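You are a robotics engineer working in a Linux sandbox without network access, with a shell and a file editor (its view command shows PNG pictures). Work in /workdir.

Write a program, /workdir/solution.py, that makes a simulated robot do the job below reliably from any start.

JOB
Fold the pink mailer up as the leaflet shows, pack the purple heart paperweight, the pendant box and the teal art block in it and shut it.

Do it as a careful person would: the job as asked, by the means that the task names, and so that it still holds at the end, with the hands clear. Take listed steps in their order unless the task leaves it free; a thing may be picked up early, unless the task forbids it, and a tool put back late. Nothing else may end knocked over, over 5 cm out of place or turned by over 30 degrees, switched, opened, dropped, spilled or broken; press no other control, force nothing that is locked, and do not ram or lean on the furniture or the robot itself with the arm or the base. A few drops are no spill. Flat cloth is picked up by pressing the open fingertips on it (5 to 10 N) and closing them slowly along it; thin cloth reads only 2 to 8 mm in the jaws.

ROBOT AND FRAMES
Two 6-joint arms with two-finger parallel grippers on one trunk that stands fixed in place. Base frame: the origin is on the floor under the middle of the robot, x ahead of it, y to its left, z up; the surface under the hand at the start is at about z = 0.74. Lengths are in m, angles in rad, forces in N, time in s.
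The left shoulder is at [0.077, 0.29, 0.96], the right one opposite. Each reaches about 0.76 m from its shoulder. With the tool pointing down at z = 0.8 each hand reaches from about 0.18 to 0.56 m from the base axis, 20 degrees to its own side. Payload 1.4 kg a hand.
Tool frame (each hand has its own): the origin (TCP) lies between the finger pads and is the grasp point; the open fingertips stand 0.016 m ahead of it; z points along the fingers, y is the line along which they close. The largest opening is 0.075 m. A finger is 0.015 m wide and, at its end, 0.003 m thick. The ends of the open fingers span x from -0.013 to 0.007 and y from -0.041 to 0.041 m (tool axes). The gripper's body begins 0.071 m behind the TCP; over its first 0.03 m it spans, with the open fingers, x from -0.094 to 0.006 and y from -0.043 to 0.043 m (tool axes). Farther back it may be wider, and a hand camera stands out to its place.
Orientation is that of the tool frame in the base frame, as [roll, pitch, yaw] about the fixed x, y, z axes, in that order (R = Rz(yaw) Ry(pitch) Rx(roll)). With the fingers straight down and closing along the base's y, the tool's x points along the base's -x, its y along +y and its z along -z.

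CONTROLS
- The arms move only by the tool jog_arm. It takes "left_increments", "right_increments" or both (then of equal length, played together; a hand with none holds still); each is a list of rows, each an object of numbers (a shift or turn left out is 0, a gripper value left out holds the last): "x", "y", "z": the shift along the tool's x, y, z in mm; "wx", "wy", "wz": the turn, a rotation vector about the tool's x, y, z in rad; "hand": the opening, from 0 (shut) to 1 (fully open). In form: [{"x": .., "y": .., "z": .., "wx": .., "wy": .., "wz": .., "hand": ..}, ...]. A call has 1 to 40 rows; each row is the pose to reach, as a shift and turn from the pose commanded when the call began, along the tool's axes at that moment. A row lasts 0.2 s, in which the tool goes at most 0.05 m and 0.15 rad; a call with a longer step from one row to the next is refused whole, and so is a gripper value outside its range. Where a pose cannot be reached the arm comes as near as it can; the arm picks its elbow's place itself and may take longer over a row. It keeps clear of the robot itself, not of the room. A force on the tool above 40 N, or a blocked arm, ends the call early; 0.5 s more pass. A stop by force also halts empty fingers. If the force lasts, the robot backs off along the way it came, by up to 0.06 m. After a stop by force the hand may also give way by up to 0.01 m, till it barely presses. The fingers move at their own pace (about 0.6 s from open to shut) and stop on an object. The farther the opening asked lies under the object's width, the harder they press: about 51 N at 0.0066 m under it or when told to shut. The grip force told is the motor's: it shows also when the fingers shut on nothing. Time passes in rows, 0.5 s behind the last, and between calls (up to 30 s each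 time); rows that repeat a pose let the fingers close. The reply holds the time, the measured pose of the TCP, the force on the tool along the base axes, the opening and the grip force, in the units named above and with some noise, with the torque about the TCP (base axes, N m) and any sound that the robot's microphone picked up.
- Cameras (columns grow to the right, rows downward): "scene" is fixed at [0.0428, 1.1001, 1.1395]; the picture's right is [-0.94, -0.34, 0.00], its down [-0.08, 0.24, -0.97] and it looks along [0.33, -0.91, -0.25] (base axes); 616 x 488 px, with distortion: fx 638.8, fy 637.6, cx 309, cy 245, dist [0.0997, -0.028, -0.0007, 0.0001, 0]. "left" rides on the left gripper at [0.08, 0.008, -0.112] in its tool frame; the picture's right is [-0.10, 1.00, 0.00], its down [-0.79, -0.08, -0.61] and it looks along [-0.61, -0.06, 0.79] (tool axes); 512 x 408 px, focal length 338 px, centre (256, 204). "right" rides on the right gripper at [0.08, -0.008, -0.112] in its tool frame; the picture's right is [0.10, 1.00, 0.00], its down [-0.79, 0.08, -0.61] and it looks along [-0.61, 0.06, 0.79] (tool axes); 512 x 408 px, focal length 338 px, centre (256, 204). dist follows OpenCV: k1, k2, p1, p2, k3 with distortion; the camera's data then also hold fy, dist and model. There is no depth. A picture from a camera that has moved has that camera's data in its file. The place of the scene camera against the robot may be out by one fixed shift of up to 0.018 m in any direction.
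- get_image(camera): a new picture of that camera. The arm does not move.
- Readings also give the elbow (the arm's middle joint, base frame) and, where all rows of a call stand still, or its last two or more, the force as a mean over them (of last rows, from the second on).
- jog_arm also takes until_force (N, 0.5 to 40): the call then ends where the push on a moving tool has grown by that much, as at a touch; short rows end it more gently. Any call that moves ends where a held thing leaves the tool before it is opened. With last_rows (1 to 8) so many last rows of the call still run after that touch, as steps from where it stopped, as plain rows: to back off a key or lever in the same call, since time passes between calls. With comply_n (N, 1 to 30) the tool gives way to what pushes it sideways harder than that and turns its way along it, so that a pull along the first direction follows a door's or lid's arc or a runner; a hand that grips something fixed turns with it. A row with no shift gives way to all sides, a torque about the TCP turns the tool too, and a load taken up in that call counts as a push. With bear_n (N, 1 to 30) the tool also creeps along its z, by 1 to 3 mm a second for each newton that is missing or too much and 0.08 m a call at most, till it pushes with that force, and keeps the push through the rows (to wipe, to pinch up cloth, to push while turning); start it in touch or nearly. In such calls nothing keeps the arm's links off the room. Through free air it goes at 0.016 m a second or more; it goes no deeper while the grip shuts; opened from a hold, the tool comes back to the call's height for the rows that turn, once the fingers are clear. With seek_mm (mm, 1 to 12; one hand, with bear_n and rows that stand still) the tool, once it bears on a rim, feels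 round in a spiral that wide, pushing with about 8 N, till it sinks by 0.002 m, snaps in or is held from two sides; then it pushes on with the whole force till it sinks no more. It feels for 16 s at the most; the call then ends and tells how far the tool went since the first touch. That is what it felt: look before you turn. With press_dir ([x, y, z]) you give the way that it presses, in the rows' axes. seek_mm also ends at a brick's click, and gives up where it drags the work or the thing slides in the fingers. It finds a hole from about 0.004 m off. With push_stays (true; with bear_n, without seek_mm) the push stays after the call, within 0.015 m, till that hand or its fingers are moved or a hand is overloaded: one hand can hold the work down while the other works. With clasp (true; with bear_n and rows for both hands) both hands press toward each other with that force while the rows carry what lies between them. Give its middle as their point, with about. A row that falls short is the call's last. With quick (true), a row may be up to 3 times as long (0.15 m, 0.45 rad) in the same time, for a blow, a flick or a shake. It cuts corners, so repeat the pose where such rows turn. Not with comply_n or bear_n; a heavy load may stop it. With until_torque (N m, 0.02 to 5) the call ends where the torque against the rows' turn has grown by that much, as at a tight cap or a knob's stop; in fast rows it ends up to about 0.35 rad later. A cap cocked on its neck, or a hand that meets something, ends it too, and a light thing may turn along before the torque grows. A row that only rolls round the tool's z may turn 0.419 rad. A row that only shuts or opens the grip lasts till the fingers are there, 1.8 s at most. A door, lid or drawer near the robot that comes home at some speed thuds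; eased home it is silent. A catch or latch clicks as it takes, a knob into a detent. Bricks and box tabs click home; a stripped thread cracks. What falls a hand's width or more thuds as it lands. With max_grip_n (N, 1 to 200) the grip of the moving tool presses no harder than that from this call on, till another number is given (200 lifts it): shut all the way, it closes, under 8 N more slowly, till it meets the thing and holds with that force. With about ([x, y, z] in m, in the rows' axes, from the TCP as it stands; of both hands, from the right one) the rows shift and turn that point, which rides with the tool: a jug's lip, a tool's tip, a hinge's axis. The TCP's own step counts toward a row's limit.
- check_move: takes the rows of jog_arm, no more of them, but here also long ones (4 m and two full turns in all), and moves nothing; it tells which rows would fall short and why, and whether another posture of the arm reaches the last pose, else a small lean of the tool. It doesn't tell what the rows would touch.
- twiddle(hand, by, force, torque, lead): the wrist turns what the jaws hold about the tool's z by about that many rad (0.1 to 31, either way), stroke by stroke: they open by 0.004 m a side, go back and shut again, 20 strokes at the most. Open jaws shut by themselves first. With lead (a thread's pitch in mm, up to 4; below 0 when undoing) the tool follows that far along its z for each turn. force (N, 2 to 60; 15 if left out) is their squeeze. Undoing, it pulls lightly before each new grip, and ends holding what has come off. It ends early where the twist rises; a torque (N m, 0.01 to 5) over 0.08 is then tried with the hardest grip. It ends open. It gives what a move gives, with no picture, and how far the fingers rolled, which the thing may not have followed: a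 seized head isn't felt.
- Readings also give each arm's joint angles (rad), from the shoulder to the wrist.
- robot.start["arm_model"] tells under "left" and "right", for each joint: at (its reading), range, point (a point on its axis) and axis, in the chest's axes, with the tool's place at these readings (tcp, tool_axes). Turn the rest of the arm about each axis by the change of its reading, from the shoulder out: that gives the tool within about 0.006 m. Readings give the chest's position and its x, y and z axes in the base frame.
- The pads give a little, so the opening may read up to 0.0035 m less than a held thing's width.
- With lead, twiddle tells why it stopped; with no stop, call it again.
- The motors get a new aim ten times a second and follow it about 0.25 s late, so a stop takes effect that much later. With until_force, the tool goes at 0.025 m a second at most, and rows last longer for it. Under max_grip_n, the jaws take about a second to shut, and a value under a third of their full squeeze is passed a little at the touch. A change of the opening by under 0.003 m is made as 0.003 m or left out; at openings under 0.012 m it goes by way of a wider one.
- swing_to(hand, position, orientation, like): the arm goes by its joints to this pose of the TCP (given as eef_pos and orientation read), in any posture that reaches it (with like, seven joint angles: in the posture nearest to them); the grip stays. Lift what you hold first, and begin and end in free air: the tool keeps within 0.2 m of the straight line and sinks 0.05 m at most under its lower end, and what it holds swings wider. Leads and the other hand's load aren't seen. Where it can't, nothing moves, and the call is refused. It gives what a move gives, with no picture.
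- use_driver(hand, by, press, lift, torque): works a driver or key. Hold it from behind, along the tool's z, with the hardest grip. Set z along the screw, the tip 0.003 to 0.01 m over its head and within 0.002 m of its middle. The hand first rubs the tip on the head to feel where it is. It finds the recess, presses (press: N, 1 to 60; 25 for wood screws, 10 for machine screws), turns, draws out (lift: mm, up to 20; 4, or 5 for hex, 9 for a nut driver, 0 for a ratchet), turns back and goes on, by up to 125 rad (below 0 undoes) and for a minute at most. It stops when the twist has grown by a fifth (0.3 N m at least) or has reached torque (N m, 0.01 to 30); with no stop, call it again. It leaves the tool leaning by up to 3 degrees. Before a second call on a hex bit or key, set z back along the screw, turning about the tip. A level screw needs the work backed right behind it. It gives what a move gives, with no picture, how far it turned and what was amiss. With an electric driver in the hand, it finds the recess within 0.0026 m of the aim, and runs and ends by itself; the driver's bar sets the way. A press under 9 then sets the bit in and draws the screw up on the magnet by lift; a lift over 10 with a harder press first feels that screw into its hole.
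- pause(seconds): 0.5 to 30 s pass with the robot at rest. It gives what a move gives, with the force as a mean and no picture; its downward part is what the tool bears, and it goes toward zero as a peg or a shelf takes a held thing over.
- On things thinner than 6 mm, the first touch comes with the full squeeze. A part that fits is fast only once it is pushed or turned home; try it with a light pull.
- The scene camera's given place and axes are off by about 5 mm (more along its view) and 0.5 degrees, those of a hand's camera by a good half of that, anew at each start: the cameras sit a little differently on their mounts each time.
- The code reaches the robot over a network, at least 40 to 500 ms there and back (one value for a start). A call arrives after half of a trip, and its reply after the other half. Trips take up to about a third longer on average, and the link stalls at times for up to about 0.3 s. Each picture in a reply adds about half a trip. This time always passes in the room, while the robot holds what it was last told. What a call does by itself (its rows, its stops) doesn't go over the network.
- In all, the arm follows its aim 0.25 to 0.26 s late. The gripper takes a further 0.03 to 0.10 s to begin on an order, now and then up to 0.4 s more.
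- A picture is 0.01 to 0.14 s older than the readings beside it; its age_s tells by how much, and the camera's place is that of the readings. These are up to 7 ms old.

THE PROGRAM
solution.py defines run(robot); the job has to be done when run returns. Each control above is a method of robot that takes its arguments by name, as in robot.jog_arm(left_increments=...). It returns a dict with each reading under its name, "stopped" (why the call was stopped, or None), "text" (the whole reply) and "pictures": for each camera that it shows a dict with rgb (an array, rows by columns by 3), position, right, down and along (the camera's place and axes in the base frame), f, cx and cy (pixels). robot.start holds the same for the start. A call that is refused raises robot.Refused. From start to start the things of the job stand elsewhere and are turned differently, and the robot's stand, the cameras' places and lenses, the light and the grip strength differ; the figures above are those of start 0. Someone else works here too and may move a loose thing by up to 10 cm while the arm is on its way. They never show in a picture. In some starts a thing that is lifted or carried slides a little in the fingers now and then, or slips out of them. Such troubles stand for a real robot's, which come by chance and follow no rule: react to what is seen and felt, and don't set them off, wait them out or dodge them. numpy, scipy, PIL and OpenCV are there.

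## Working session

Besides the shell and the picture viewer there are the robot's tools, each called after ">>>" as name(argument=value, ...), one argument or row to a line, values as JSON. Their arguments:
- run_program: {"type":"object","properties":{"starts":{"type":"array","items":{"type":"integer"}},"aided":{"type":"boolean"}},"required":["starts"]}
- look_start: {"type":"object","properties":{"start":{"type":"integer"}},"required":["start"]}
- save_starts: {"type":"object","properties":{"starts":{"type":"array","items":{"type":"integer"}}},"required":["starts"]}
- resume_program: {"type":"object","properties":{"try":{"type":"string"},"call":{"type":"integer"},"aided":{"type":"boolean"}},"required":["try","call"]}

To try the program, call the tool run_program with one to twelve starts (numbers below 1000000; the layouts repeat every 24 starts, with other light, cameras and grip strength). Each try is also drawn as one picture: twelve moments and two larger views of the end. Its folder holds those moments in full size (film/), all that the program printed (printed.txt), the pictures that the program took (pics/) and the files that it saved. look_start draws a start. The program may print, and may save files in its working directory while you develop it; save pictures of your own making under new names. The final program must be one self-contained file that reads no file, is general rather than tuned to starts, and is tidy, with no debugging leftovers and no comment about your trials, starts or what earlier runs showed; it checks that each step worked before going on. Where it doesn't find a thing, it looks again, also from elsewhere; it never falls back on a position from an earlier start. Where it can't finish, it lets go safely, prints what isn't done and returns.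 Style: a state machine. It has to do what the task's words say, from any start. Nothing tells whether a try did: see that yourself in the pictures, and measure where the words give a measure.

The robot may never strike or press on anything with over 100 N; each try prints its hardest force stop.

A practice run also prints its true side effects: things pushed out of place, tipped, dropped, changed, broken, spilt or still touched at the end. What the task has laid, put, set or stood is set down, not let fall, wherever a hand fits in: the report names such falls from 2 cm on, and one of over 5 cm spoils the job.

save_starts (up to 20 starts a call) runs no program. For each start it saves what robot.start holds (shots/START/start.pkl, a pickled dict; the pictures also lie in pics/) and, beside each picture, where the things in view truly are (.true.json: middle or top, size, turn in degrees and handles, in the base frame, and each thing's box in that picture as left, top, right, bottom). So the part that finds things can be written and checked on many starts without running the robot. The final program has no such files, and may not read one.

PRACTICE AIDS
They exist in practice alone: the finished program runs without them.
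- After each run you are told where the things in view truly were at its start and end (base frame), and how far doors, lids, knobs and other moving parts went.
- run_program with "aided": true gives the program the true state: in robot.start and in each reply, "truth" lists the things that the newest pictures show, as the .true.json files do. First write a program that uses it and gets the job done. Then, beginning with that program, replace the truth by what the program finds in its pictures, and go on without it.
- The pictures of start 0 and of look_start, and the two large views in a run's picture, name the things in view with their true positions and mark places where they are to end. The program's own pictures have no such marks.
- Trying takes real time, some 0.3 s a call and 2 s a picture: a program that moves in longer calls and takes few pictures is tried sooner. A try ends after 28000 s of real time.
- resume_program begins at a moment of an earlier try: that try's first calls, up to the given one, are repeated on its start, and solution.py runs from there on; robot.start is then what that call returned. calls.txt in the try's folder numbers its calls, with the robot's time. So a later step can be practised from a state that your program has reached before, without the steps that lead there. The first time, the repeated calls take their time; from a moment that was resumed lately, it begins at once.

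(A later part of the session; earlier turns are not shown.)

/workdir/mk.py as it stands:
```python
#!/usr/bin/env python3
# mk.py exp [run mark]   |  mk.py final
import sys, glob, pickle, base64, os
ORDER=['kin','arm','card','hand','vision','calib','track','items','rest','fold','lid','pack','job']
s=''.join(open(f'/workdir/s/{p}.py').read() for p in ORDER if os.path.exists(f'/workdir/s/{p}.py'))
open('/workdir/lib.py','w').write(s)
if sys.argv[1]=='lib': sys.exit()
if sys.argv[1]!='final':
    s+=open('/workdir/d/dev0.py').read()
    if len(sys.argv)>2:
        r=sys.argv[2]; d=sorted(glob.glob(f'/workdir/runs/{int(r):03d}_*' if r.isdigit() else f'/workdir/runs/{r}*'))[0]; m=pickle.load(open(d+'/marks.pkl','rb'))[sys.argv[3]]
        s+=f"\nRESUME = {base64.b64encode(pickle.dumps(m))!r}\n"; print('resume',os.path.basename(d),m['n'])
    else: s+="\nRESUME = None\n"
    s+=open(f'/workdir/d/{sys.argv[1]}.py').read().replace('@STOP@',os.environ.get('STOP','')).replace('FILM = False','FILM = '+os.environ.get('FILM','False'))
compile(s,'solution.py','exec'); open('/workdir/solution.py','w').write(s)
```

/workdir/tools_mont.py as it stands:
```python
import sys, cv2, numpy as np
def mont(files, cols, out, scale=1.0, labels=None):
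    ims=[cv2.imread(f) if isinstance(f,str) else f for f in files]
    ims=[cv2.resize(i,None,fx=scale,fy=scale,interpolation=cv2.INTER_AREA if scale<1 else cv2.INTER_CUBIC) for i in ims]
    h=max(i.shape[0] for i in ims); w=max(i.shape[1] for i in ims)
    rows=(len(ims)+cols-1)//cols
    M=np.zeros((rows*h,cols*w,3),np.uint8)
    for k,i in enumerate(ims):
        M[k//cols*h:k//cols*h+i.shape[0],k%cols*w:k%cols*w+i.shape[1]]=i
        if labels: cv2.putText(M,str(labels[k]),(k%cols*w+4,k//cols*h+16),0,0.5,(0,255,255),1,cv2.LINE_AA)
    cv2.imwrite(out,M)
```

```bash
cd /workdir && cat s/pack.py s/items.py
```

```text
# Balls (x, y, z, radius) that stand for the open gripper and its camera.
BODY = mm(*[(x, sign * y, z, r) for x, y, z, r in ((0, 40, 11, 6), (-15, 48, -15, 20), (-25, 52, -55, 28), (-70, 52, -60, 26)) for sign in (1, -1)],
          (40, 0, -112, 10), (88, 0, -116, 20), (-44, 0, -120, 35))
# From where a hand looks over the table: ahead, to its own side, the bearing of its camera and its lean.
OUTLOOKS = ((.27, .22, 0, 0), (.42, .17, 0, 14), (.3, .33, 20, 4), (.27, .05, 0, 0))
Move = namedtuple('Move', 'hand grasp goal')


def paint(image, points):
    """Mark the hull of these points on the table's grid."""
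    cells = np.round((np.asarray(points)[:, :2] - GRID[0, 0, :2]) / CELL).astype('i4')
    cv2.fillConvexPoly(image, cv2.convexHull(cells), 1)


def room_beside(marked):
    """How far each cell of the table's grid is from the marked ones."""
    return cv2.distanceTransform((marked == 0).astype('u1'), cv2.DIST_L2, 5) * CELL


class Packer:
    """Finds the things to be packed, moves them out of the way of the folding, and puts them into the mailer."""

    def __init__(self, rig, mailer, items):
        self.rig, self.mailer, self.items = rig, mailer, items
        self.hands = [Hand(rig, side, ROOM) for side in SIDES]
        self.table = np.zeros(GRID.shape[:2], 'f4')

    def search(self):
        """Look over the whole table for the things, and note where it is bare."""
        views = []
        for hand in self.hands:
            hand.park()
        for hand in self.hands:
            for ahead, aside, turn, tilt in OUTLOOKS:
                heading = rot(-hand.sign * turn * DEG * UP) @ X
                hand.swing(hand_pose([ahead, -hand.sign * aside, TABLE + .24], lean(heading, tilt), np.cross(UP, heading)), .03)
                views.append(hand.look())
            hand.park()
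        self.table += sum(view.from_above((view.blue - .5) * (view.free() & ~view.pink)) for view in views)
        for item in self.items:
            if not item.packed:
                item.find(views, self.mailer, .4)

    def work_room(self):
        """How far each cell of the table is from where the blank and the hands will sweep."""
        swept = np.zeros(self.table.shape, 'u1')
        for share in np.linspace(0, 1, 16):
            for slab in SLABS:
                paint(swept, apply(on_table(*(self.mailer.place + share * self.mailer.astray)), slab))
        paint(swept, apply(on_table(*WORK_PLACE), [(*corner, 0) for corner in rectangle(290, 45, -10)]))
        return room_beside(swept)

    def in_the_way(self, item):
        return sample(self.work_room(), (item.frame[:2, 3] - GRID[0, 0, :2])[None] / CELL, 1.)[0] < .048

    def clearance(self, item, T, mailer):
        """How far the open gripper at T stays from the mailer and the other things."""
        solids = [(frame, slab, THICK) for frame, slab in zip(mailer.poses(), SLABS)]
        solids += [(other.frame, np.vstack(other.parts), Item.HEIGHT) for other in self.items if other is not item and other.frame is not None]
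        least = np.inf
        for frame, corners, height in solids:
            outline = cv2.convexHull(corners[:, :2].astype('f4'))
            for (x, y, z), radius in zip(apply(inv(frame) @ T, BODY[:, :3]), BODY[:, 3]):
                least = min(least, np.hypot(min(cv2.pointPolygonTest(outline, (x, y), True), 0), max(z - height, -z, 0)) - radius)
        return least

    def strain(self, hand, item, frame, grasp, mailer):
        """How awkward this grasp is with the thing at that pose: 0 at best, infinite if it cannot be done."""
        T = frame @ grasp.pose
        camera = apply(T, BODY[-2, :3])
        outward = bearing(T[:3, 3] - hand.arm.chain.point[0])
        if abs(wrapped(bearing(frame[:3, :3] @ grasp.heading) - outward)) > 75 * DEG or camera[0] < .21 and camera[2] < TABLE + .09:
            return np.inf
        if np.linalg.norm(camera - hand.arm.chain.point[0]) > .56:
            return np.inf
        q, short = hand.arm.solve(T, hand.arm.chain.at)
        margin = np.abs(q[:, None] - hand.arm.chain.range).min() / DEG
        clearance = self.clearance(item, T, mailer)
        if short > .001 or margin < 6 or clearance < -.005:
            return np.inf
        return max(0, 1 - margin / 30) + max(0, 1 - clearance / .015) + abs(grasp.tilt - 24) / 40

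    def packing_move(self, item, frame):
        """The best move that takes the thing from this pose to its slot in the mailer, or None."""
        slot, moves, hand = item.slot, [], self.hands[int(frame[1, 3] < 0)]
        box = self.mailer if self.mailer.angles['outerL'] > 70 else Mailer(WORK_PLACE, OPEN_BOX)
        for grasp in item.grasps([slot.tilt]):
            if grasp.width == item.size.max():
                goal = box.frame @ pose(rot(UP * (90 * DEG - bearing(grasp.heading))), mm(slot.x, slot.y, 3))
                moves.append((self.strain(hand, item, frame, grasp, box), Move(hand, grasp, goal)))
        strain, move = min(moves, key=lambda entry: entry[0])
        return move if strain < np.inf else None

    def bare_spots(self, item):
        """Places on the table where the thing is out of the way, the handiest first."""
        bare = cv2.morphologyEx((self.table > 0).astype('u1'), cv2.MORPH_CLOSE, (ring(0, .06) > 0).astype('u1'))
        others = np.zeros_like(bare)
        for other in self.items:
            if other is not item and other.frame is not None and not other.packed:
                paint(others, apply(other.frame, np.vstack(other.parts)))
        room = np.min([self.work_room() - .058, room_beside(1 - bare) - .045, room_beside(others) - .056], 0)[::3, ::3]
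        spots = GRID[::3, ::3][room > 0]
        away = np.hypot(spots[:, 0] - .08, np.abs(spots[:, 1]) - .29)
        handy = .55 if item.slot.tilt > 30 else .36
        return spots[np.argsort(np.abs(away - handy) + .3 * np.abs(spots[:, 1] - item.frame[1, 3]) - 3 * np.minimum(room[room > 0], .012))]

    def clearing_move(self, item):
        """A move that takes the thing to a bare spot, if possible to one from which it can be packed, or None."""
        holds = [(self.strain(hand, item, item.frame, grasp, self.mailer), hand, grasp) for hand in self.hands for grasp in item.grasps([24, 12, 35, 45])]
        holds = sorted((hold for hold in holds if hold[0] < np.inf), key=lambda hold: hold[0])[:3]
        second_best = None
        for spot, (_, hand, grasp), turn in product(self.bare_spots(item)[:60], holds, (0, 25, -25, 50, -50)):
            goal = on_table(*spot[:2], bearing(spot - hand.arm.chain.point[0]) + turn * DEG - bearing(grasp.heading))
            if self.strain(hand, item, goal, grasp, self.mailer) < 2:
                if self.packing_move(item, goal):
                    return Move(hand, grasp, goal)
                second_best = second_best or Move(hand, grasp, goal)
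        return second_best

    def reach_for(self, item, plan):
        """Bring a hand up to the thing, and plan anew for as long as it is not where it was thought to be."""
        for _ in range(3):
            move, expected = plan(), item.frame
            if move is None:
                raise Failure(f'no way to move the {item.name}')
            ready = drawn_back(expected @ move.grasp.pose, .07)
            for hand in self.hands:
                hand.park()
            move.hand.swing(shift(.08 * UP) @ ready, .02)
            move.hand.go(ready, gap=FULL_GAP)
            if not item.find([move.hand.look()], self.mailer):
                item.frame = None
                raise Failure(f'the {item.name} is not where it was')
            if np.linalg.norm(item.frame[:3, 3] - expected[:3, 3]) < .015:
                turns = [abs(wrapped(bearing(item.frame[:3, :3] @ grasp.heading) - bearing(expected[:3, :3] @ move.grasp.heading))) if
                         grasp.width == move.grasp.width else np.inf for grasp in item.grasps([move.grasp.tilt])]
                grasp = list(item.grasps([move.grasp.tilt]))[np.argmin(turns)]
                if min(turns) < 15 * DEG:
                    return Move(move.hand, grasp, move.goal @ pose(rot(UP * (bearing(move.grasp.heading) - bearing(grasp.heading)))))
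            move.hand.go(shift(.08 * UP) @ move.hand.goal)
        raise Failure(f'the {item.name} does not stay in its place')

    def carry(self, item, move, way, slide=0.):
        """Pick the thing up, take it through the poses of the way and set it down at the move's goal."""
        hand, grasp, start = move.hand, move.grasp, item.frame @ move.grasp.pose
        way = [shift(.024 * UP) @ start] + [T @ grasp.pose for T in way]
        T, ahead = move.goal @ grasp.pose, slide * (move.goal[:3, :3] @ grasp.heading)
        hand.go(drawn_back(start, .04), start, speed=.08)
        hand.grip(0, 45)
        item.frame = None
        if abs(hand.arm.gap - grasp.width) > .006:
            self.release(hand, FULL_GAP)
            raise Failure(f'the fingers did not close on the {item.name}')
        try:
            hand.go(*way, speed=.12)
            hand.go(shift(.022 * UP) @ T, speed=.08)
            hand.go(shift(.002 * UP) @ T, shift(.002 * UP + ahead) @ T, shift(-.002 * UP + ahead) @ T, speed=.03)
        except Slipped:
            raise
        except Failure:
            hand.go(*way[::-1], start, speed=.1)
            self.release(hand, FULL_GAP)
            raise
        self.release(hand, grasp.width + .007)
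        item.frame = shift(ahead) @ move.goal

    def release(self, hand, gap):
        hand.grip(gap)
        hand.go(drawn_back(hand.goal, .03), speed=.06)
        hand.go(drawn_back(hand.goal, .08))

    def set_aside(self, item):
        move = self.reach_for(item, lambda: self.clearing_move(item))
        upright = self.mailer.angles['front'] > 20 and item.frame[1, 3] * move.goal[1, 3] < .02
        self.carry(item, move, self.way_round(item, move, move.goal) * upright + [shift(.024 * UP) @ move.goal])
        move.hand.go(shift(.06 * UP) @ move.hand.goal)
        move.hand.park()

    def way_round(self, item, move, end):
        """Poses of the thing on its way before the upright lid and over the walls."""
        local, first = inv(self.mailer.frame) @ end, apply(inv(self.mailer.frame), item.frame[:3, 3])
        return [self.mailer.frame @ pose(local[:3, :3], point) for point in (
            [first[0], first[1], .05], [first[0], -.035, .074], [local[0, 3], -.035, .074])]

    def pack(self, item):
        if self.packing_move(item, item.frame) is None:
            self.set_aside(item)
        move = self.reach_for(item, lambda: self.packing_move(item, item.frame))
        inward = self.mailer.frame[:3, :3] @ mm(0, np.clip(item.slot.y, -17, 10) - item.slot.y, 71)
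        self.carry(item, move, self.way_round(item, move, move.goal) + [shift(inward) @ move.goal], item.slot.slide / 1000)


def rectangle(half_x, half_y, y=0.):
    return mm(*[(a * half_x, y + b * half_y) for a in (1, -1) for b in (1, -1)])


def half_heart(order):
    """The square of the heart with one of its lobes."""
    turns = np.linspace(-90, 90, 9) * DEG
    return mm((-24, -24), (-24, 8), *(np.c_[np.cos(turns), np.sin(turns)] * 16 + [8, -8]))[:, ::order]


def ring(inner, outer):
    distance = np.hypot(*np.mgrid[-12:13, -12:13]) * CELL
    kernel = ((distance >= inner) & (distance <= outer)).astype('f4')
    return kernel / kernel.sum()


Grasp = namedtuple('Grasp', 'pose width heading tilt')
Slot = namedtuple('Slot', 'x y tilt slide')


class Item:
    """A thing to be packed: a flat prism of convex parts, known by its colour. Its origin is under its middle."""
    HEIGHT = .016

    def __init__(self, name, parts, colour, size, slot, waist=0.):
        self.name, self.colour, self.size, self.slot, self.waist = name, colour, mm(*size), slot, waist
        self.parts = [np.array([(*corner, z) for corner in part for z in (0, self.HEIGHT)]) for part in parts]
        self.frame, self.packed = None, False

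    def grasps(self, tilts):
        """The ways to take it across two opposite sides, in its own frame."""
        for heading in (X, Y, -X, -Y):
            closing = np.cross(UP, heading)
            for tilt in tilts:
                point = self.waist * np.abs(heading) + .002 * heading + .004 * UP
                yield Grasp(hand_pose(point, lean(heading, tilt), closing), np.abs(closing[:2]) @ self.size, heading, tilt)

    def evidence(self, view):
        """For each pixel: 1 where it has this thing's colour, -1 where it shows table or card."""
        mine = self.colour(view) * 1.
        _, patches, stats, _ = cv2.connectedComponentsWithStats(cv2.morphologyEx(view.pink.astype('u1'), cv2.MORPH_OPEN, np.ones((4, 4))))
        card = (patches > 0) & (stats[patches, cv2.CC_STAT_AREA] > 3000)
        streaks = np.where(cv2.morphologyEx((mine > 0).astype('u1'), cv2.MORPH_CLOSE, np.ones((13, 13))), .8, -.3)
        evidence = np.where((view.blue | card) & (mine < 1), -1, np.where(mine > 0, 1, streaks))
        return cv2.GaussianBlur(evidence.astype('f4'), (0, 0), 1.2) * view.free()

    def cover(self, view, evidence):
        """A function that sums the evidence in the outline of this thing at a pose, and tells the outline's area."""
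        to_camera = inv(view.camera())

        def summed(T):
            corners = [view.pixels(apply(to_camera @ T, part)) for part in self.parts]
            low = np.clip(np.vstack(corners).min(0), 0, np.array(evidence.shape[::-1]) - 1).astype(int)
            high = np.maximum(np.vstack(corners).max(0).astype(int) + 2, low + 1)
            patch = evidence[low[1]:high[1], low[0]:high[0]]
            outline = np.zeros(patch.shape, 'u1')
            for part in corners:
                cv2.fillConvexPoly(outline, cv2.convexHull(((part - low) * 16).astype('i4')), 1, shift=4)
            return patch[outline > 0].sum(), cv2.contourArea(cv2.convexHull(np.vstack(corners).astype('f4')))
        return summed

    def seen_in(self, view, mailer):
        """How clearly the view shows this thing (0 to 1), and its pose there."""
        evidence = self.evidence(view)
        mine, ground = (view.from_above(image, self.HEIGHT) for image in (self.colour(view) * (evidence > 0), evidence < -.6))
        alone = cv2.filter2D(mine, -1, ring(0, .018)) * cv2.filter2D(ground, -1, ring(.04, .055))
        if alone.max() < .24:
            return 0., None
        spot, cover = GRID.reshape(-1, 3)[alone.argmax()], self.cover(view, evidence * ~behind_walls(view, mailer))
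        level = shift(THICK * UP * on_floor(spot, mailer))

        def placed(state):
            return level @ on_table(state['x'] / 1000, state['y'] / 1000, state['yaw'] * DEG)

        def score(state):
            return cover(placed(state))[0]

        steps = [{'x': 1}, {'y': 1}, {'yaw': 2}, {'x': .7, 'y': .7}, {'x': .7, 'y': -.7}]
        seeds = [climb(score, dict(x=spot[0] * 1000, y=spot[1] * 1000, yaw=yaw), steps[:3], (4, 2)) for yaw in range(0, 360, 30)]
        T = placed(max((climb(score, seed, steps, (2, 1, .5)) for seed in sorted(seeds, key=score)[-4:]), key=score))
        total, area = cover(T)
        return total / (area + 100), T

    def find(self, views, mailer, least=.5):
        """Note where this thing is, if one of the views shows it clearly enough."""
        clearness, T = max((self.seen_in(view, mailer) for view in views), key=lambda seen: seen[0])
        if clearness > least:
            self.frame = T
        return bool(clearness > least)


def on_floor(point, mailer):
    return bool((np.abs(apply(inv(mailer.frame), point)[:2]) < [HALF_X, HALF_Y]).all())


def behind_walls(view, mailer):
    """The pixels in which the walls of the folded mailer hide what lies in it."""
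    hidden = np.zeros(view.pink.shape, 'u1')
    if mailer.angles['outerL'] > 70:
        for outline, heights, value in ((rectangle(88, 54), (0, WALL), 1), (rectangle(79, 49), (WALL,), 0)):
            corners = view.project(apply(mailer.frame, [(*corner, z) for corner in outline for z in heights]))
            cv2.fillConvexPoly(hidden, cv2.convexHull(corners.clip(-9999, 9999).astype('i4')), value)
    return hidden > 0


def purple(view):
    return (view.yellow < -.18) & (view.red > .05)


def red_on_black(view):
    black = (view.bright < .4 * np.percentile(view.bright, 75)) & ~view.blue
    return np.maximum((view.red > .75) & (view.yellow < .2), .3 * black)


def teal(view):
    return (view.red < -.36) & (view.yellow > -.12)


def make_items():
    return [Item('purple heart paperweight', [half_heart(1), half_heart(-1)], purple, (48, 48), Slot(-32, -16, 24, 0), -.008),
            Item('pendant box', [rectangle(27.5, 22.5)], red_on_black, (55, 45), Slot(23, 23, 45, 5)),
            Item('teal art block', [rectangle(22.5, 22.5)], teal, (45, 45), Slot(27, -22.5, 24, 6))]
```

```bash
cd /workdir && cat s/vision.py s/calib.py s/track.py
```

```text
FINGER = np.array([(5, 0, 16), (5, 3, 16), (6, 0, -60), (6, 24, -58), (-15, 0, 0), (-95, 0, -52), (-95, 20, -60)]) / 1000
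PALM = np.array([(x, y, z) for x in (-94, 8) for y in (-75, 75) for z in (-60, -85)]) / 1000
CELL = .005
GRID = np.stack(np.meshgrid(np.arange(-.1, 1., CELL), np.arange(-.65, .65, CELL), [TABLE]), -1)[:, :, 0]


def chroma(rgb):
    """Logarithms of red over green and of green over blue."""
    logs = np.log(cv2.GaussianBlur(rgb.astype('f4'), (0, 0), 1.) + 3)
    return logs[..., :2] - logs[..., 1:]


def colour_cast(picture):
    """How far a camera's colours are off, judged by the blue table top."""
    off = chroma(picture['rgb']) - [-.15, -.07]
    table = (np.abs(off).max(2) < .1) & (picture['rgb'].max(2) > 80)
    return np.median(off[table], 0) if table.sum() > 2000 else np.zeros(2)


class View:
    """A picture of a hand camera, with the joint readings at which it was taken."""

    def __init__(self, picture, arm):
        self.arm, self.gap = arm, arm.gap
        self.f, self.centre = picture['f'], np.array([picture['cx'], picture['cy']])
        axes = Rot.from_matrix(np.array([picture['right'], picture['down'], picture['along']]).T).as_matrix()
        self.q = arm.chain.ik(pose(axes, picture['position']) @ inv(MOUNT[arm.side]), arm.q)[0]
        self.sag = arm.sag(self.q)
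        self.rgb = cv2.GaussianBlur(picture['rgb'].astype('f4'), (0, 0), .7)
        self.red, self.yellow = np.moveaxis(chroma(picture['rgb']) - arm.cast, 2, 0)
        self.bright = self.rgb.max(2)
        self.pink = (self.red > .17) & (self.red < 1.1) & (self.yellow > -.13) & (self.yellow < .1 + .2 * self.red) & (self.bright > 45)
        self.blue = (self.red < -.04) & (self.red > -.33) & (self.yellow < .05) & (self.yellow > -.25) & (self.bright > 45)
        self.foreign = ~self.pink & (self.bright > 45) & ((self.red < .06) | (self.yellow > .25 + .2 * self.red))

    def free(self):
        """Where the camera sees past its own gripper."""
        mask = np.ones(self.bright.shape, 'u1')
        for part in [PALM] + [(FINGER + [0, self.gap / 2, 0]) * [1, sign, 1] for sign in (1, -1)]:
            cv2.fillConvexPoly(mask, cv2.convexHull(self.pixels(apply(inv(self.arm.mount()), part)).astype('i4')), 0)
        return cv2.erode(mask, np.ones((5, 5))) > 0

    def camera(self, error=None):
        return self.arm.tool(self.q, error, self.sag) @ self.arm.mount(error)

    def pixels(self, points):
        """Pixels of points in the camera's frame."""
        return points[..., :2] / np.maximum(points[..., 2:], 1e-3) * self.f + self.centre

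    def project(self, points):
        return self.pixels(apply(inv(self.camera()), points))

    def from_above(self, image, height=0.):
        """An image of this view, laid out on the table's grid as it would lie at this height."""
        local = apply(inv(self.camera()), GRID + height * UP)
        return (sample(image.astype('f4'), self.pixels(local)) * (local[..., 2] > .05)).astype('f4')


def sample(image, pixels, outside=0.):
    return map_coordinates(image, [pixels[..., 1], pixels[..., 0]], order=1, cval=outside, output=float)


def find_blank(view):
    """Rough place (x, y, yaw) of the flat blank on the table, and how well it matches."""
    half, evidence = 56, view.from_above(view.pink.astype('f4') - view.blue)
    best = (-np.inf, None)
    for yaw in np.arange(0, 360, 4) * DEG:
        shape = np.zeros((2 * half + 1,) * 2, 'u1')
        for panel in PANELS.values():
            corners = panel[3] @ rot([0, 0, yaw])[:2, :2].T / CELL + half
            cv2.fillPoly(shape, [np.round(corners).astype('i4')], 1)
        kernel = 2. * shape - cv2.dilate(shape, np.ones((11, 11)))
        score = cv2.filter2D(evidence, -1, kernel.astype('f4'), borderType=cv2.BORDER_CONSTANT) / shape.sum()
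        if score.max() > best[0]:
            best = score.max(), np.r_[GRID.reshape(-1, 3)[score.argmax(), :2], yaw]
    return best[1], best[0]


def rim_edges(view, T, reach):
    """Where the picture turns from pink to table, across the rim of the blank at T in the camera's frame."""
    at = view.pixels(apply(T, RIM))
    along = view.pixels(apply(T, RIM + np.cross([0, 0, .001], RIM_NORMAL))) - at
    across = np.c_[along[:, 1], -along[:, 0]] / (np.linalg.norm(along, axis=1)[:, None] + 1e-9)
    across *= np.sign(((view.pixels(apply(T, RIM + .001 * RIM_NORMAL)) - at) * across).sum(1))[:, None]
    steps = np.arange(-reach - 3, reach + 3.1, .5)
    probes = at[:, None] + steps[:, None] * across[:, None]
    redness = sample(view.rgb[..., 0] - view.rgb[..., 2], probes)
    framed = (sample(view.pink.astype('f4'), probes[:, :-12]) > .5) & (sample(view.blue.astype('f4'), probes[:, 12:]) > .5)
    drop = (redness[:, 4:-8] - redness[:, 8:-4]) * framed
    steps = steps[6:-6]
    k = np.clip(np.argmax(drop * np.exp(-.5 * (steps / reach) ** 2), 1), 1, len(steps) - 2)
    a, b, c = (drop[np.arange(len(k)), k + d] for d in (-1, 0, 1))
    good = (a > 0) & (c > 0) & (b >= a) & (b >= c) & (b > 8)
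    offset = steps[k] + .25 * (a - c) / np.minimum(a - 2 * b + c, -1e-6)
    return RIM[good], (at + offset[:, None] * across)[good], across[good]


def nudge(x):
    return pose(rot(x[:3]), x[3:6])


def fit_blank(view, mailer):
    """Pose of the flat blank in the camera's frame and the weights of that measurement, or None."""
    T = inv(view.camera()) @ mailer
    for reach in (36, 28, 20, 12, 6, 3, 3):
        points, found, across = rim_edges(view, T, reach)
        if len(points) < 45:
            return None

        def gaps(x):
            return ((view.pixels(apply(nudge(x) @ T, points)) - found) * across).sum(1)

        fit = least_squares(lambda x: np.r_[gaps(x), x[:3] * reach * 3, x[3:] * reach * 100], np.zeros(6),
                            loss='cauchy', f_scale=max(.5, reach / 6), max_nfev=12)
        T = nudge(fit.x) @ T
    rest = gaps(np.zeros(6))
    if np.median(np.abs(rest)) > .5:
        return None
    J = np.array([(gaps(d) - rest) / 1e-5 for d in np.eye(6) * 1e-5]).T
    spread = np.linalg.inv(J.T @ J / len(J) * 12 + np.eye(6)) * .3 ** 2 + np.diag([.001 ** 2] * 3 + [.0002 ** 2] * 3)
    return T, np.linalg.cholesky(np.linalg.inv(spread)).T


def apex(gap, sign):
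    """The end of one finger as its camera sees it, in the tool's frame."""
    return np.array([.0045, sign * (gap / 2 + .0013), .016])


def find_apexes(views):
    """Pixels of both fingers' ends, from pictures taken at one opening."""
    view = views[0]
    image = np.percentile([v.bright for v in views], 70, axis=0).astype('f4')
    to_camera = inv(MOUNT[view.arm.side])
    found = []
    for sign in (1, -1):
        tip, root = view.pixels(apply(to_camera, apex(view.gap, sign) + [[0, 0, 0], [0, sign * .001, -.015]]))
        ahead = unit(tip - root)
        steps = np.arange(-26, 26, .25)
        grid = tip + np.stack(np.meshgrid(steps, steps), -1)
        patch = sample(image, grid)
        dark = patch < (np.percentile(patch, 5) + np.percentile(patch, 65)) / 2
        _, labels, stats, _ = cv2.connectedComponentsWithStats(dark.astype('u1'))
        finger = grid[labels == 1 + stats[1:, cv2.CC_STAT_AREA].argmax()]
        lead = finger @ ahead
        end = finger[lead > lead.max() - 3].mean(0)
        found.append(end + ahead * (np.percentile(lead[lead > lead.max() - 3], 92) - end @ ahead))
    return np.array(found)


Sighting = namedtuple('Sighting', 'view pose weights')
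# Camera places about the work place (ahead, to the arm's own side, up) and where the picture's down points.
STATIONS = ((-.19, .04, .37, 0), (-.18, .0, .26, 0), (-.2, .16, .28, -.6), (-.05, .2, .27, -1.5), (-.1, .1, .36, -1.), (-.16, -.1, .3, .5),
            (-.06, -.12, .3, 1.3), (-.12, .05, .3, 1.), (.0, .1, .3, -1.7), (-.24, .05, .22, .0), (-.1, .0, .34, -.2))


def viewing_pose(side, place, target, heading):
    """Tool pose that puts the camera at place, looking at target, with the picture's down towards heading."""
    along = unit(np.asarray(target) - place)
    down = np.array([np.cos(heading), np.sin(heading), 0])
    down = unit(down - along * (down @ along))
    return pose(np.array([np.cross(down, along), down, along]).T, place) @ inv(MOUNT[side])


class Survey:
    """Finds the flat blank, and uses it as a target to calibrate both arms and their cameras."""

    def __init__(self, rig):
        self.rig, self.place, self.sightings, self.apexes = rig, None, [], []

    def misfit(self, sighting, place, error):
        E = inv(sighting.view.camera(error)) @ on_table(*place) @ inv(sighting.pose)
        return sighting.weights @ np.r_[cv2.Rodrigues(E[:3, :3])[0].ravel(), E[:3, 3]]

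    def adjust(self):
        """Fit both arms' errors and the blank's place to all sightings."""
        def residuals(x):
            errors, parts = dict(zip(SIDES, x[3:].reshape(2, -1) * Arm.SPREAD)), [x[3:]]
            for sighting in self.sightings:
                e = self.misfit(sighting, self.place + x[:3] * .01, errors[sighting.view.arm.side])
                parts.append(e / (1 + e @ e / 30) ** .25)
            for view, pixels in self.apexes:
                tips = apply(inv(view.arm.mount(errors[view.arm.side])), [apex(view.gap, 1), apex(view.gap, -1)])
                e = (view.pixels(tips) - pixels).ravel() / .4
                parts.append(e / (1 + e @ e / 100) ** .25)
            return np.concatenate(parts)

        x = least_squares(residuals, np.concatenate([np.zeros(3)] + [self.rig[side].error / Arm.SPREAD for side in SIDES]), max_nfev=10).x
        self.place = self.place + x[:3] * .01
        for side, error in zip(SIDES, x[3:].reshape(2, -1)):
            self.rig[side].error = error * Arm.SPREAD

    def sight(self, hand):
        """Take a picture and measure the blank in it."""
        view = hand.look()
        known = sum(sighting.view.arm is hand.arm for sighting in self.sightings)
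        seen = known and fit_blank(view, on_table(*self.place))
        if not seen:
            rough, score = find_blank(view)
            seen = score > .25 and fit_blank(view, on_table(*rough))
        if seen:
            self.sightings.append(Sighting(view, *seen))
            if self.place is None:
                self.place = place_of(view.camera() @ seen[0])
            if known in (0, 3):
                self.adjust()
        return view

    def tour(self, hand):
        views, middle = [], apply(on_table(*WORK_PLACE), [0, .02, 0])
        for ahead, aside, up, heading in STATIONS:
            target = middle + .05 * X if self.place is None else (middle + apply(on_table(*self.place), [0, .04, 0])) / 2 + .04 * X
            with suppress(Failure):
                hand.swing(viewing_pose(hand.side, middle + [ahead, -hand.sign * aside, up], target, -hand.sign * heading), .03)
                views.append(self.sight(hand))
        if sum(sighting.view.arm is hand.arm for sighting in self.sightings) < 5:
            raise Failure(f'the {hand.side} camera does not find the flat mailer')
        self.apexes.append((views[0], find_apexes(views)))
        hand.park()

    def run(self):
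        """The blank's place. Sightings that disagree mean that it was moved meanwhile."""
        hands = [Hand(self.rig, side, ROOM) for side in SIDES]
        for hand in hands:
            hand.arm.error = np.zeros(18)
            hand.park()
        for hand in hands:
            self.tour(hand)
        for hand in hands:
            hand.swing(rest_pose(hand.sign))
            self.sight(hand)
        self.adjust()
        self.misfits = [np.linalg.norm(self.misfit(sighting, self.place, None)) for sighting in self.sightings]
        if np.percentile(self.misfits, 80) > 10 or max(self.misfits[-2:]) > 20:
            raise Failure('the views of the mailer do not agree')
        return self.place


SLABS = [np.vstack([np.c_[panel[3], np.full(len(panel[3]), z)] for z in (0, THICK)]) for panel in PANELS.values()]


class Sketch:
    """A view, made ready for comparing it with drawings of the mailer."""

    def __init__(self, view, shrink):
        def small(image):
            return cv2.resize(image.astype('f4'), None, fx=1 / shrink, fy=1 / shrink, interpolation=cv2.INTER_AREA)

        self.to_camera = inv(view.camera())
        self.f, self.centre = view.f / shrink, (view.centre + .5) / shrink - .5
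        free = view.free()
        self.pink = small(view.pink & free)
        self.evidence = self.pink - small(view.foreign & free)
        self.shade = small(np.log(view.rgb[..., 0] + 5))
        self.shade -= (self.shade * self.pink).sum() / (self.pink.sum() + 1)
        steps = [np.abs(np.diff(self.shade, axis=axis)) for axis in (0, 1)]
        free = small(free) > .9
        self.edges = [(np.minimum(step / .15, 1) - .35) * seen for step, seen in zip(steps, (free[1:] & free[:-1], free[:, 1:] & free[:, :-1]))]
        rows, columns = self.pink.shape
        self.rays = (np.arange(columns) - self.centre[0]) / self.f, (np.arange(rows)[:, None] - self.centre[1]) / self.f
        self.shrink = shrink

    def draw(self, poses):
        """Which panel shows in each pixel."""
        drawing, nearness = np.zeros(self.pink.shape, 'u1'), np.zeros(self.pink.shape, 'f4')
        for label, (T, slab) in enumerate(zip(self.to_camera @ poses, SLABS), 1):
            points = apply(T, slab)
            near = 1 / np.maximum(points[:, 2], .02)
            pixels = points[:, :2] * near[:, None] * self.f + self.centre
            low, high = np.maximum(pixels.min(0), 0).astype(int), np.minimum(pixels.max(0) + 2, drawing.shape[::-1]).astype(int)
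            if (high <= low).any():
                continue
            box = np.s_[low[1]:high[1], low[0]:high[0]]
            aside = pixels - pixels.mean(0)
            corners = ((pixels - low - .8 * aside / (np.hypot(*aside.T)[:, None] + .1)) * 16).astype('i4')
            normal, distance = T[:3, 2], T[:3, 2] @ points[[0, -1]].mean(0)
            patch = np.zeros(drawing[box].shape, 'u1')
            cv2.fillConvexPoly(patch, cv2.convexHull(corners), label, shift=4)
            plane = (normal[0] * self.rays[0][box[1]] + normal[1] * self.rays[1][box[0]] + normal[2]) / (distance + 1e-9)
            plane = np.clip(plane, near.min(), near.max())
            shown = (patch > 0) & (plane > nearness[box])
            drawing[box][shown], nearness[box][shown] = patch[shown], plane[shown]
        return drawing

    def match(self, poses, labels):
        """How well a drawing covers the pink, explains its shades and follows its edges (in full-size pixels)."""
        drawing = self.draw(poses)
        inside = np.flatnonzero(drawing)
        faces, pink = drawing.ravel()[inside], self.pink.ravel()[inside]
        counts, sums = np.bincount(faces, pink), np.bincount(faces, pink * self.shade.ravel()[inside])
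        area = self.evidence.ravel()[inside].sum() + 2 * (sums ** 2 / (counts + 3)).sum()
        drawing = cv2.LUT(drawing, labels)
        edges = self.edges[0][drawing[1:] != drawing[:-1]].sum() + self.edges[1][drawing[:, 1:] != drawing[:, :-1]].sum()
        return area * self.shrink ** 2 + 3 * edges * self.shrink


def match(sketches, mailer):
    poses, labels = mailer.poses(), np.arange(256, dtype='u1')
    for k, name in enumerate(CREASES, 2):
        if abs(mailer.angles[name]) < 20:
            labels[k] = labels[list(PANELS).index(PANELS[name][0]) + 1]
    return sum(sketch.match(poses, labels) for sketch in sketches)


def spread(*names, over=range(-16, 130, 8)):
    return {name: [{name: angle} for angle in over] for name in names}


SHAPES = {**spread('front', 'back', over=range(0, 110, 6)),
          **spread(*[name + tag for name in ('front ear', 'back ear', 'wing') for tag in 'LR']),
          'tipped': [{'back': angle, 'tipped': tipped} for angle in range(0, 60, 6) for tipped in (0, angle)],
          'lid': [{'lid': lid, 'tuck': tuck} for lid in range(-30, 91, 10) for tuck in range(-15, 106, 15)],
          **{'side' + tag: [{'outer' + tag: outer, 'top' + tag: .45 * curl, 'inner' + tag: .55 * curl}
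                            for outer in range(0, 91, 10) for curl in range(0, 181, 20)] for tag in 'LR'}}
SLIDES = [{'x': 1}, {'y': 1}, {'yaw': .5}, {'x': .7, 'y': .7}, {'x': .7, 'y': -.7}, {'y': 1, 'yaw': .5}, {'y': 1, 'yaw': -.5}]
SWAYS = [{'back': 1, 'tipped': 1}, {'back': 1, 'lid': -1.5}, {'lid': 1, 'tuck': -2.5}] + [
    {a + tag: 2, b + tag: -2} for a, b in (('outer', 'top'), ('top', 'inner')) for tag in 'LR']
JUMPS = [[{'x': x, 'y': y} for x in range(-96, 97, 32) for y in range(-96, 97, 32)], [{'yaw': yaw} for yaw in range(-48, 49, 12)]]


def moved(state, step, size=1.):
    return state | {name: state[name] + size * value for name, value in step.items()}


def climb(score, state, steps, sizes):
    """Better the state along each of the steps in turn, at sizes that grow smaller."""
    best = score(state)
    for size in sizes:
        for step in steps:
            start = best
            for way in (size, -size):
                while (value := score(moved(state, step, way))) > best:
                    best, state = value, moved(state, step, way)
                if best > start:
                    break
    return state


def track(views, mailer, parts, hoped):
    """The mailer as the views show it. Only its place and the named parts may have changed, at best to the hoped angles."""
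    coarse, fine = ([Sketch(view, shrink) for view in views] for shrink in (4, 2))
    loose = sorted({name for part in parts for name in SHAPES[part][0]})
    bends = [{name: 1.5} for name in loose] + [step for step in SWAYS if set(step) <= set(loose)]
    before = dict(zip(('x', 'y', 'yaw'), mailer.place / [.001, .001, DEG]), tipped=mailer.tipped, **mailer.angles)

    def as_mailer(state):
        return Mailer([state['x'] / 1000, state['y'] / 1000, state['yaw'] * DEG], {name: state[name] for name in CREASES}, max(state['tipped'], 0))

    def fit(guess):
        def scorer(sketches):
            return lambda state: match(sketches, as_mailer(state)) - 120 * sum(min(abs(state[name] - guess[name]) / 25, 1) for name in loose)

        score, state = scorer(coarse), guess
        for jumps in JUMPS:
            state = max((moved(state, jump) for jump in jumps), key=score)
        for sizes in ((16, 8, 4, 2), (8, 4, 2)):
            state = climb(score, state, SLIDES, sizes)
            for part in parts:
                state = max([state] + [state | shape for shape in SHAPES[part]], key=score)
        return as_mailer(climb(scorer(fine), state, SLIDES + bends, (4, 2, 1, 1, .5)))

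    return max((fit(guess) for guess in [before | hoped] + [before] * bool(hoped)), key=lambda found: match(fine, found))
```

```bash
cd /workdir && ./py mk.py j1 && cat tr.sh && cat ld.py && cat show.py
```

```text
#!/bin/bash
# tr.sh run [first last]
grep -v 'drag\|look\|inspect | $\|\.go |  |\|pause | $' runs/$(printf %03d $1)*/trace.txt | sed -E 's/right_back_ear\.|raise_back_wall\.|<lambda>\.|side_wall\.|front_ear\.|stand_up\.//g; s/ +/ /g' | sed -n "${2:-1},${3:-150}p" | cut -c1-140
# load a try: views with the arm state of that moment
import sys,glob,pickle; sys.path.insert(0,'/workdir')
from lib import *
from tools_mont import mont
def folder(r,k=None): return sorted(glob.glob(f'/workdir/runs/{int(r):03d}_start{"*" if k is None else k}'))[0]
class Try:
    def __init__(s,r,k=None):
        s.d=folder(r,k); s.log=pickle.load(open(s.d+'/log.pkl','rb')); s.marks=pickle.load(open(s.d+'/marks.pkl','rb')); s.start=next(iter(s.marks.values()))['start']
        s.pics={rep['n']:(k['camera'],rep) for n,k,rep in s.log[1:] if n=='get_image'}
    def where(s,w,cams=SIDES): return [n for n,(c,r) in s.pics.items() if w in r['where'] and c in cams]
    def view(s,n):
        c,rep=s.pics[n]; arm=Arm(s.start,c); arm.__dict__.update(rep['arms'][c]); return View(rep['pictures'][c],arm)
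    def bgr(s,n): c,rep=s.pics[n]; return np.ascontiguousarray(rep['pictures'][c]['rgb'][...,::-1])
    def truth(s,n): return {t['name']:t for t in s.pics[n][1].get('truth',[])}
    def mailer(s,n): return Mailer(*s.pics[n][1]['belief'])
def outline(im,view,item,T,c):
    for part in item.parts:
        p=view.project(apply(T,part)); cv2.polylines(im,[cv2.convexHull((p*16).astype('i4'))],True,c,1,cv2.LINE_AA,4); cv2.polylines(im,[cv2.convexHull((p[1::2]*16).astype('i4'))],True,c,1,cv2.LINE_AA,4)
def draw(im,view,m,c=(0,255,255)):
    for T,slab in zip(m.poses(),SLABS):
        cv2.polylines(im,[(view.project(apply(T,slab[len(slab)//2:])).clip(-3000,3000)*16).astype('i4')],True,c,1,cv2.LINE_AA,4)
# show.py run cam[,cam] [first last step] [scale cols]
from tools_log import *
L=load(sys.argv[1]); cams=sys.argv[2].split(','); a=[float(x) for x in sys.argv[3:]]+[0,9999,1,.75,4][len(sys.argv)-3:]
P=[p for p in pics(L,cams) if a[0]<=p[3].get('n',0)<=a[1] and p[0]>0][::int(a[2])]
mont([bgr(p[2]) for p in P],int(a[4]),'tmp/m1.png',a[3],[f"{p[3].get('n')} {L[p[0]][1].get('tag','')}" for p in P]); print(len(P))
```

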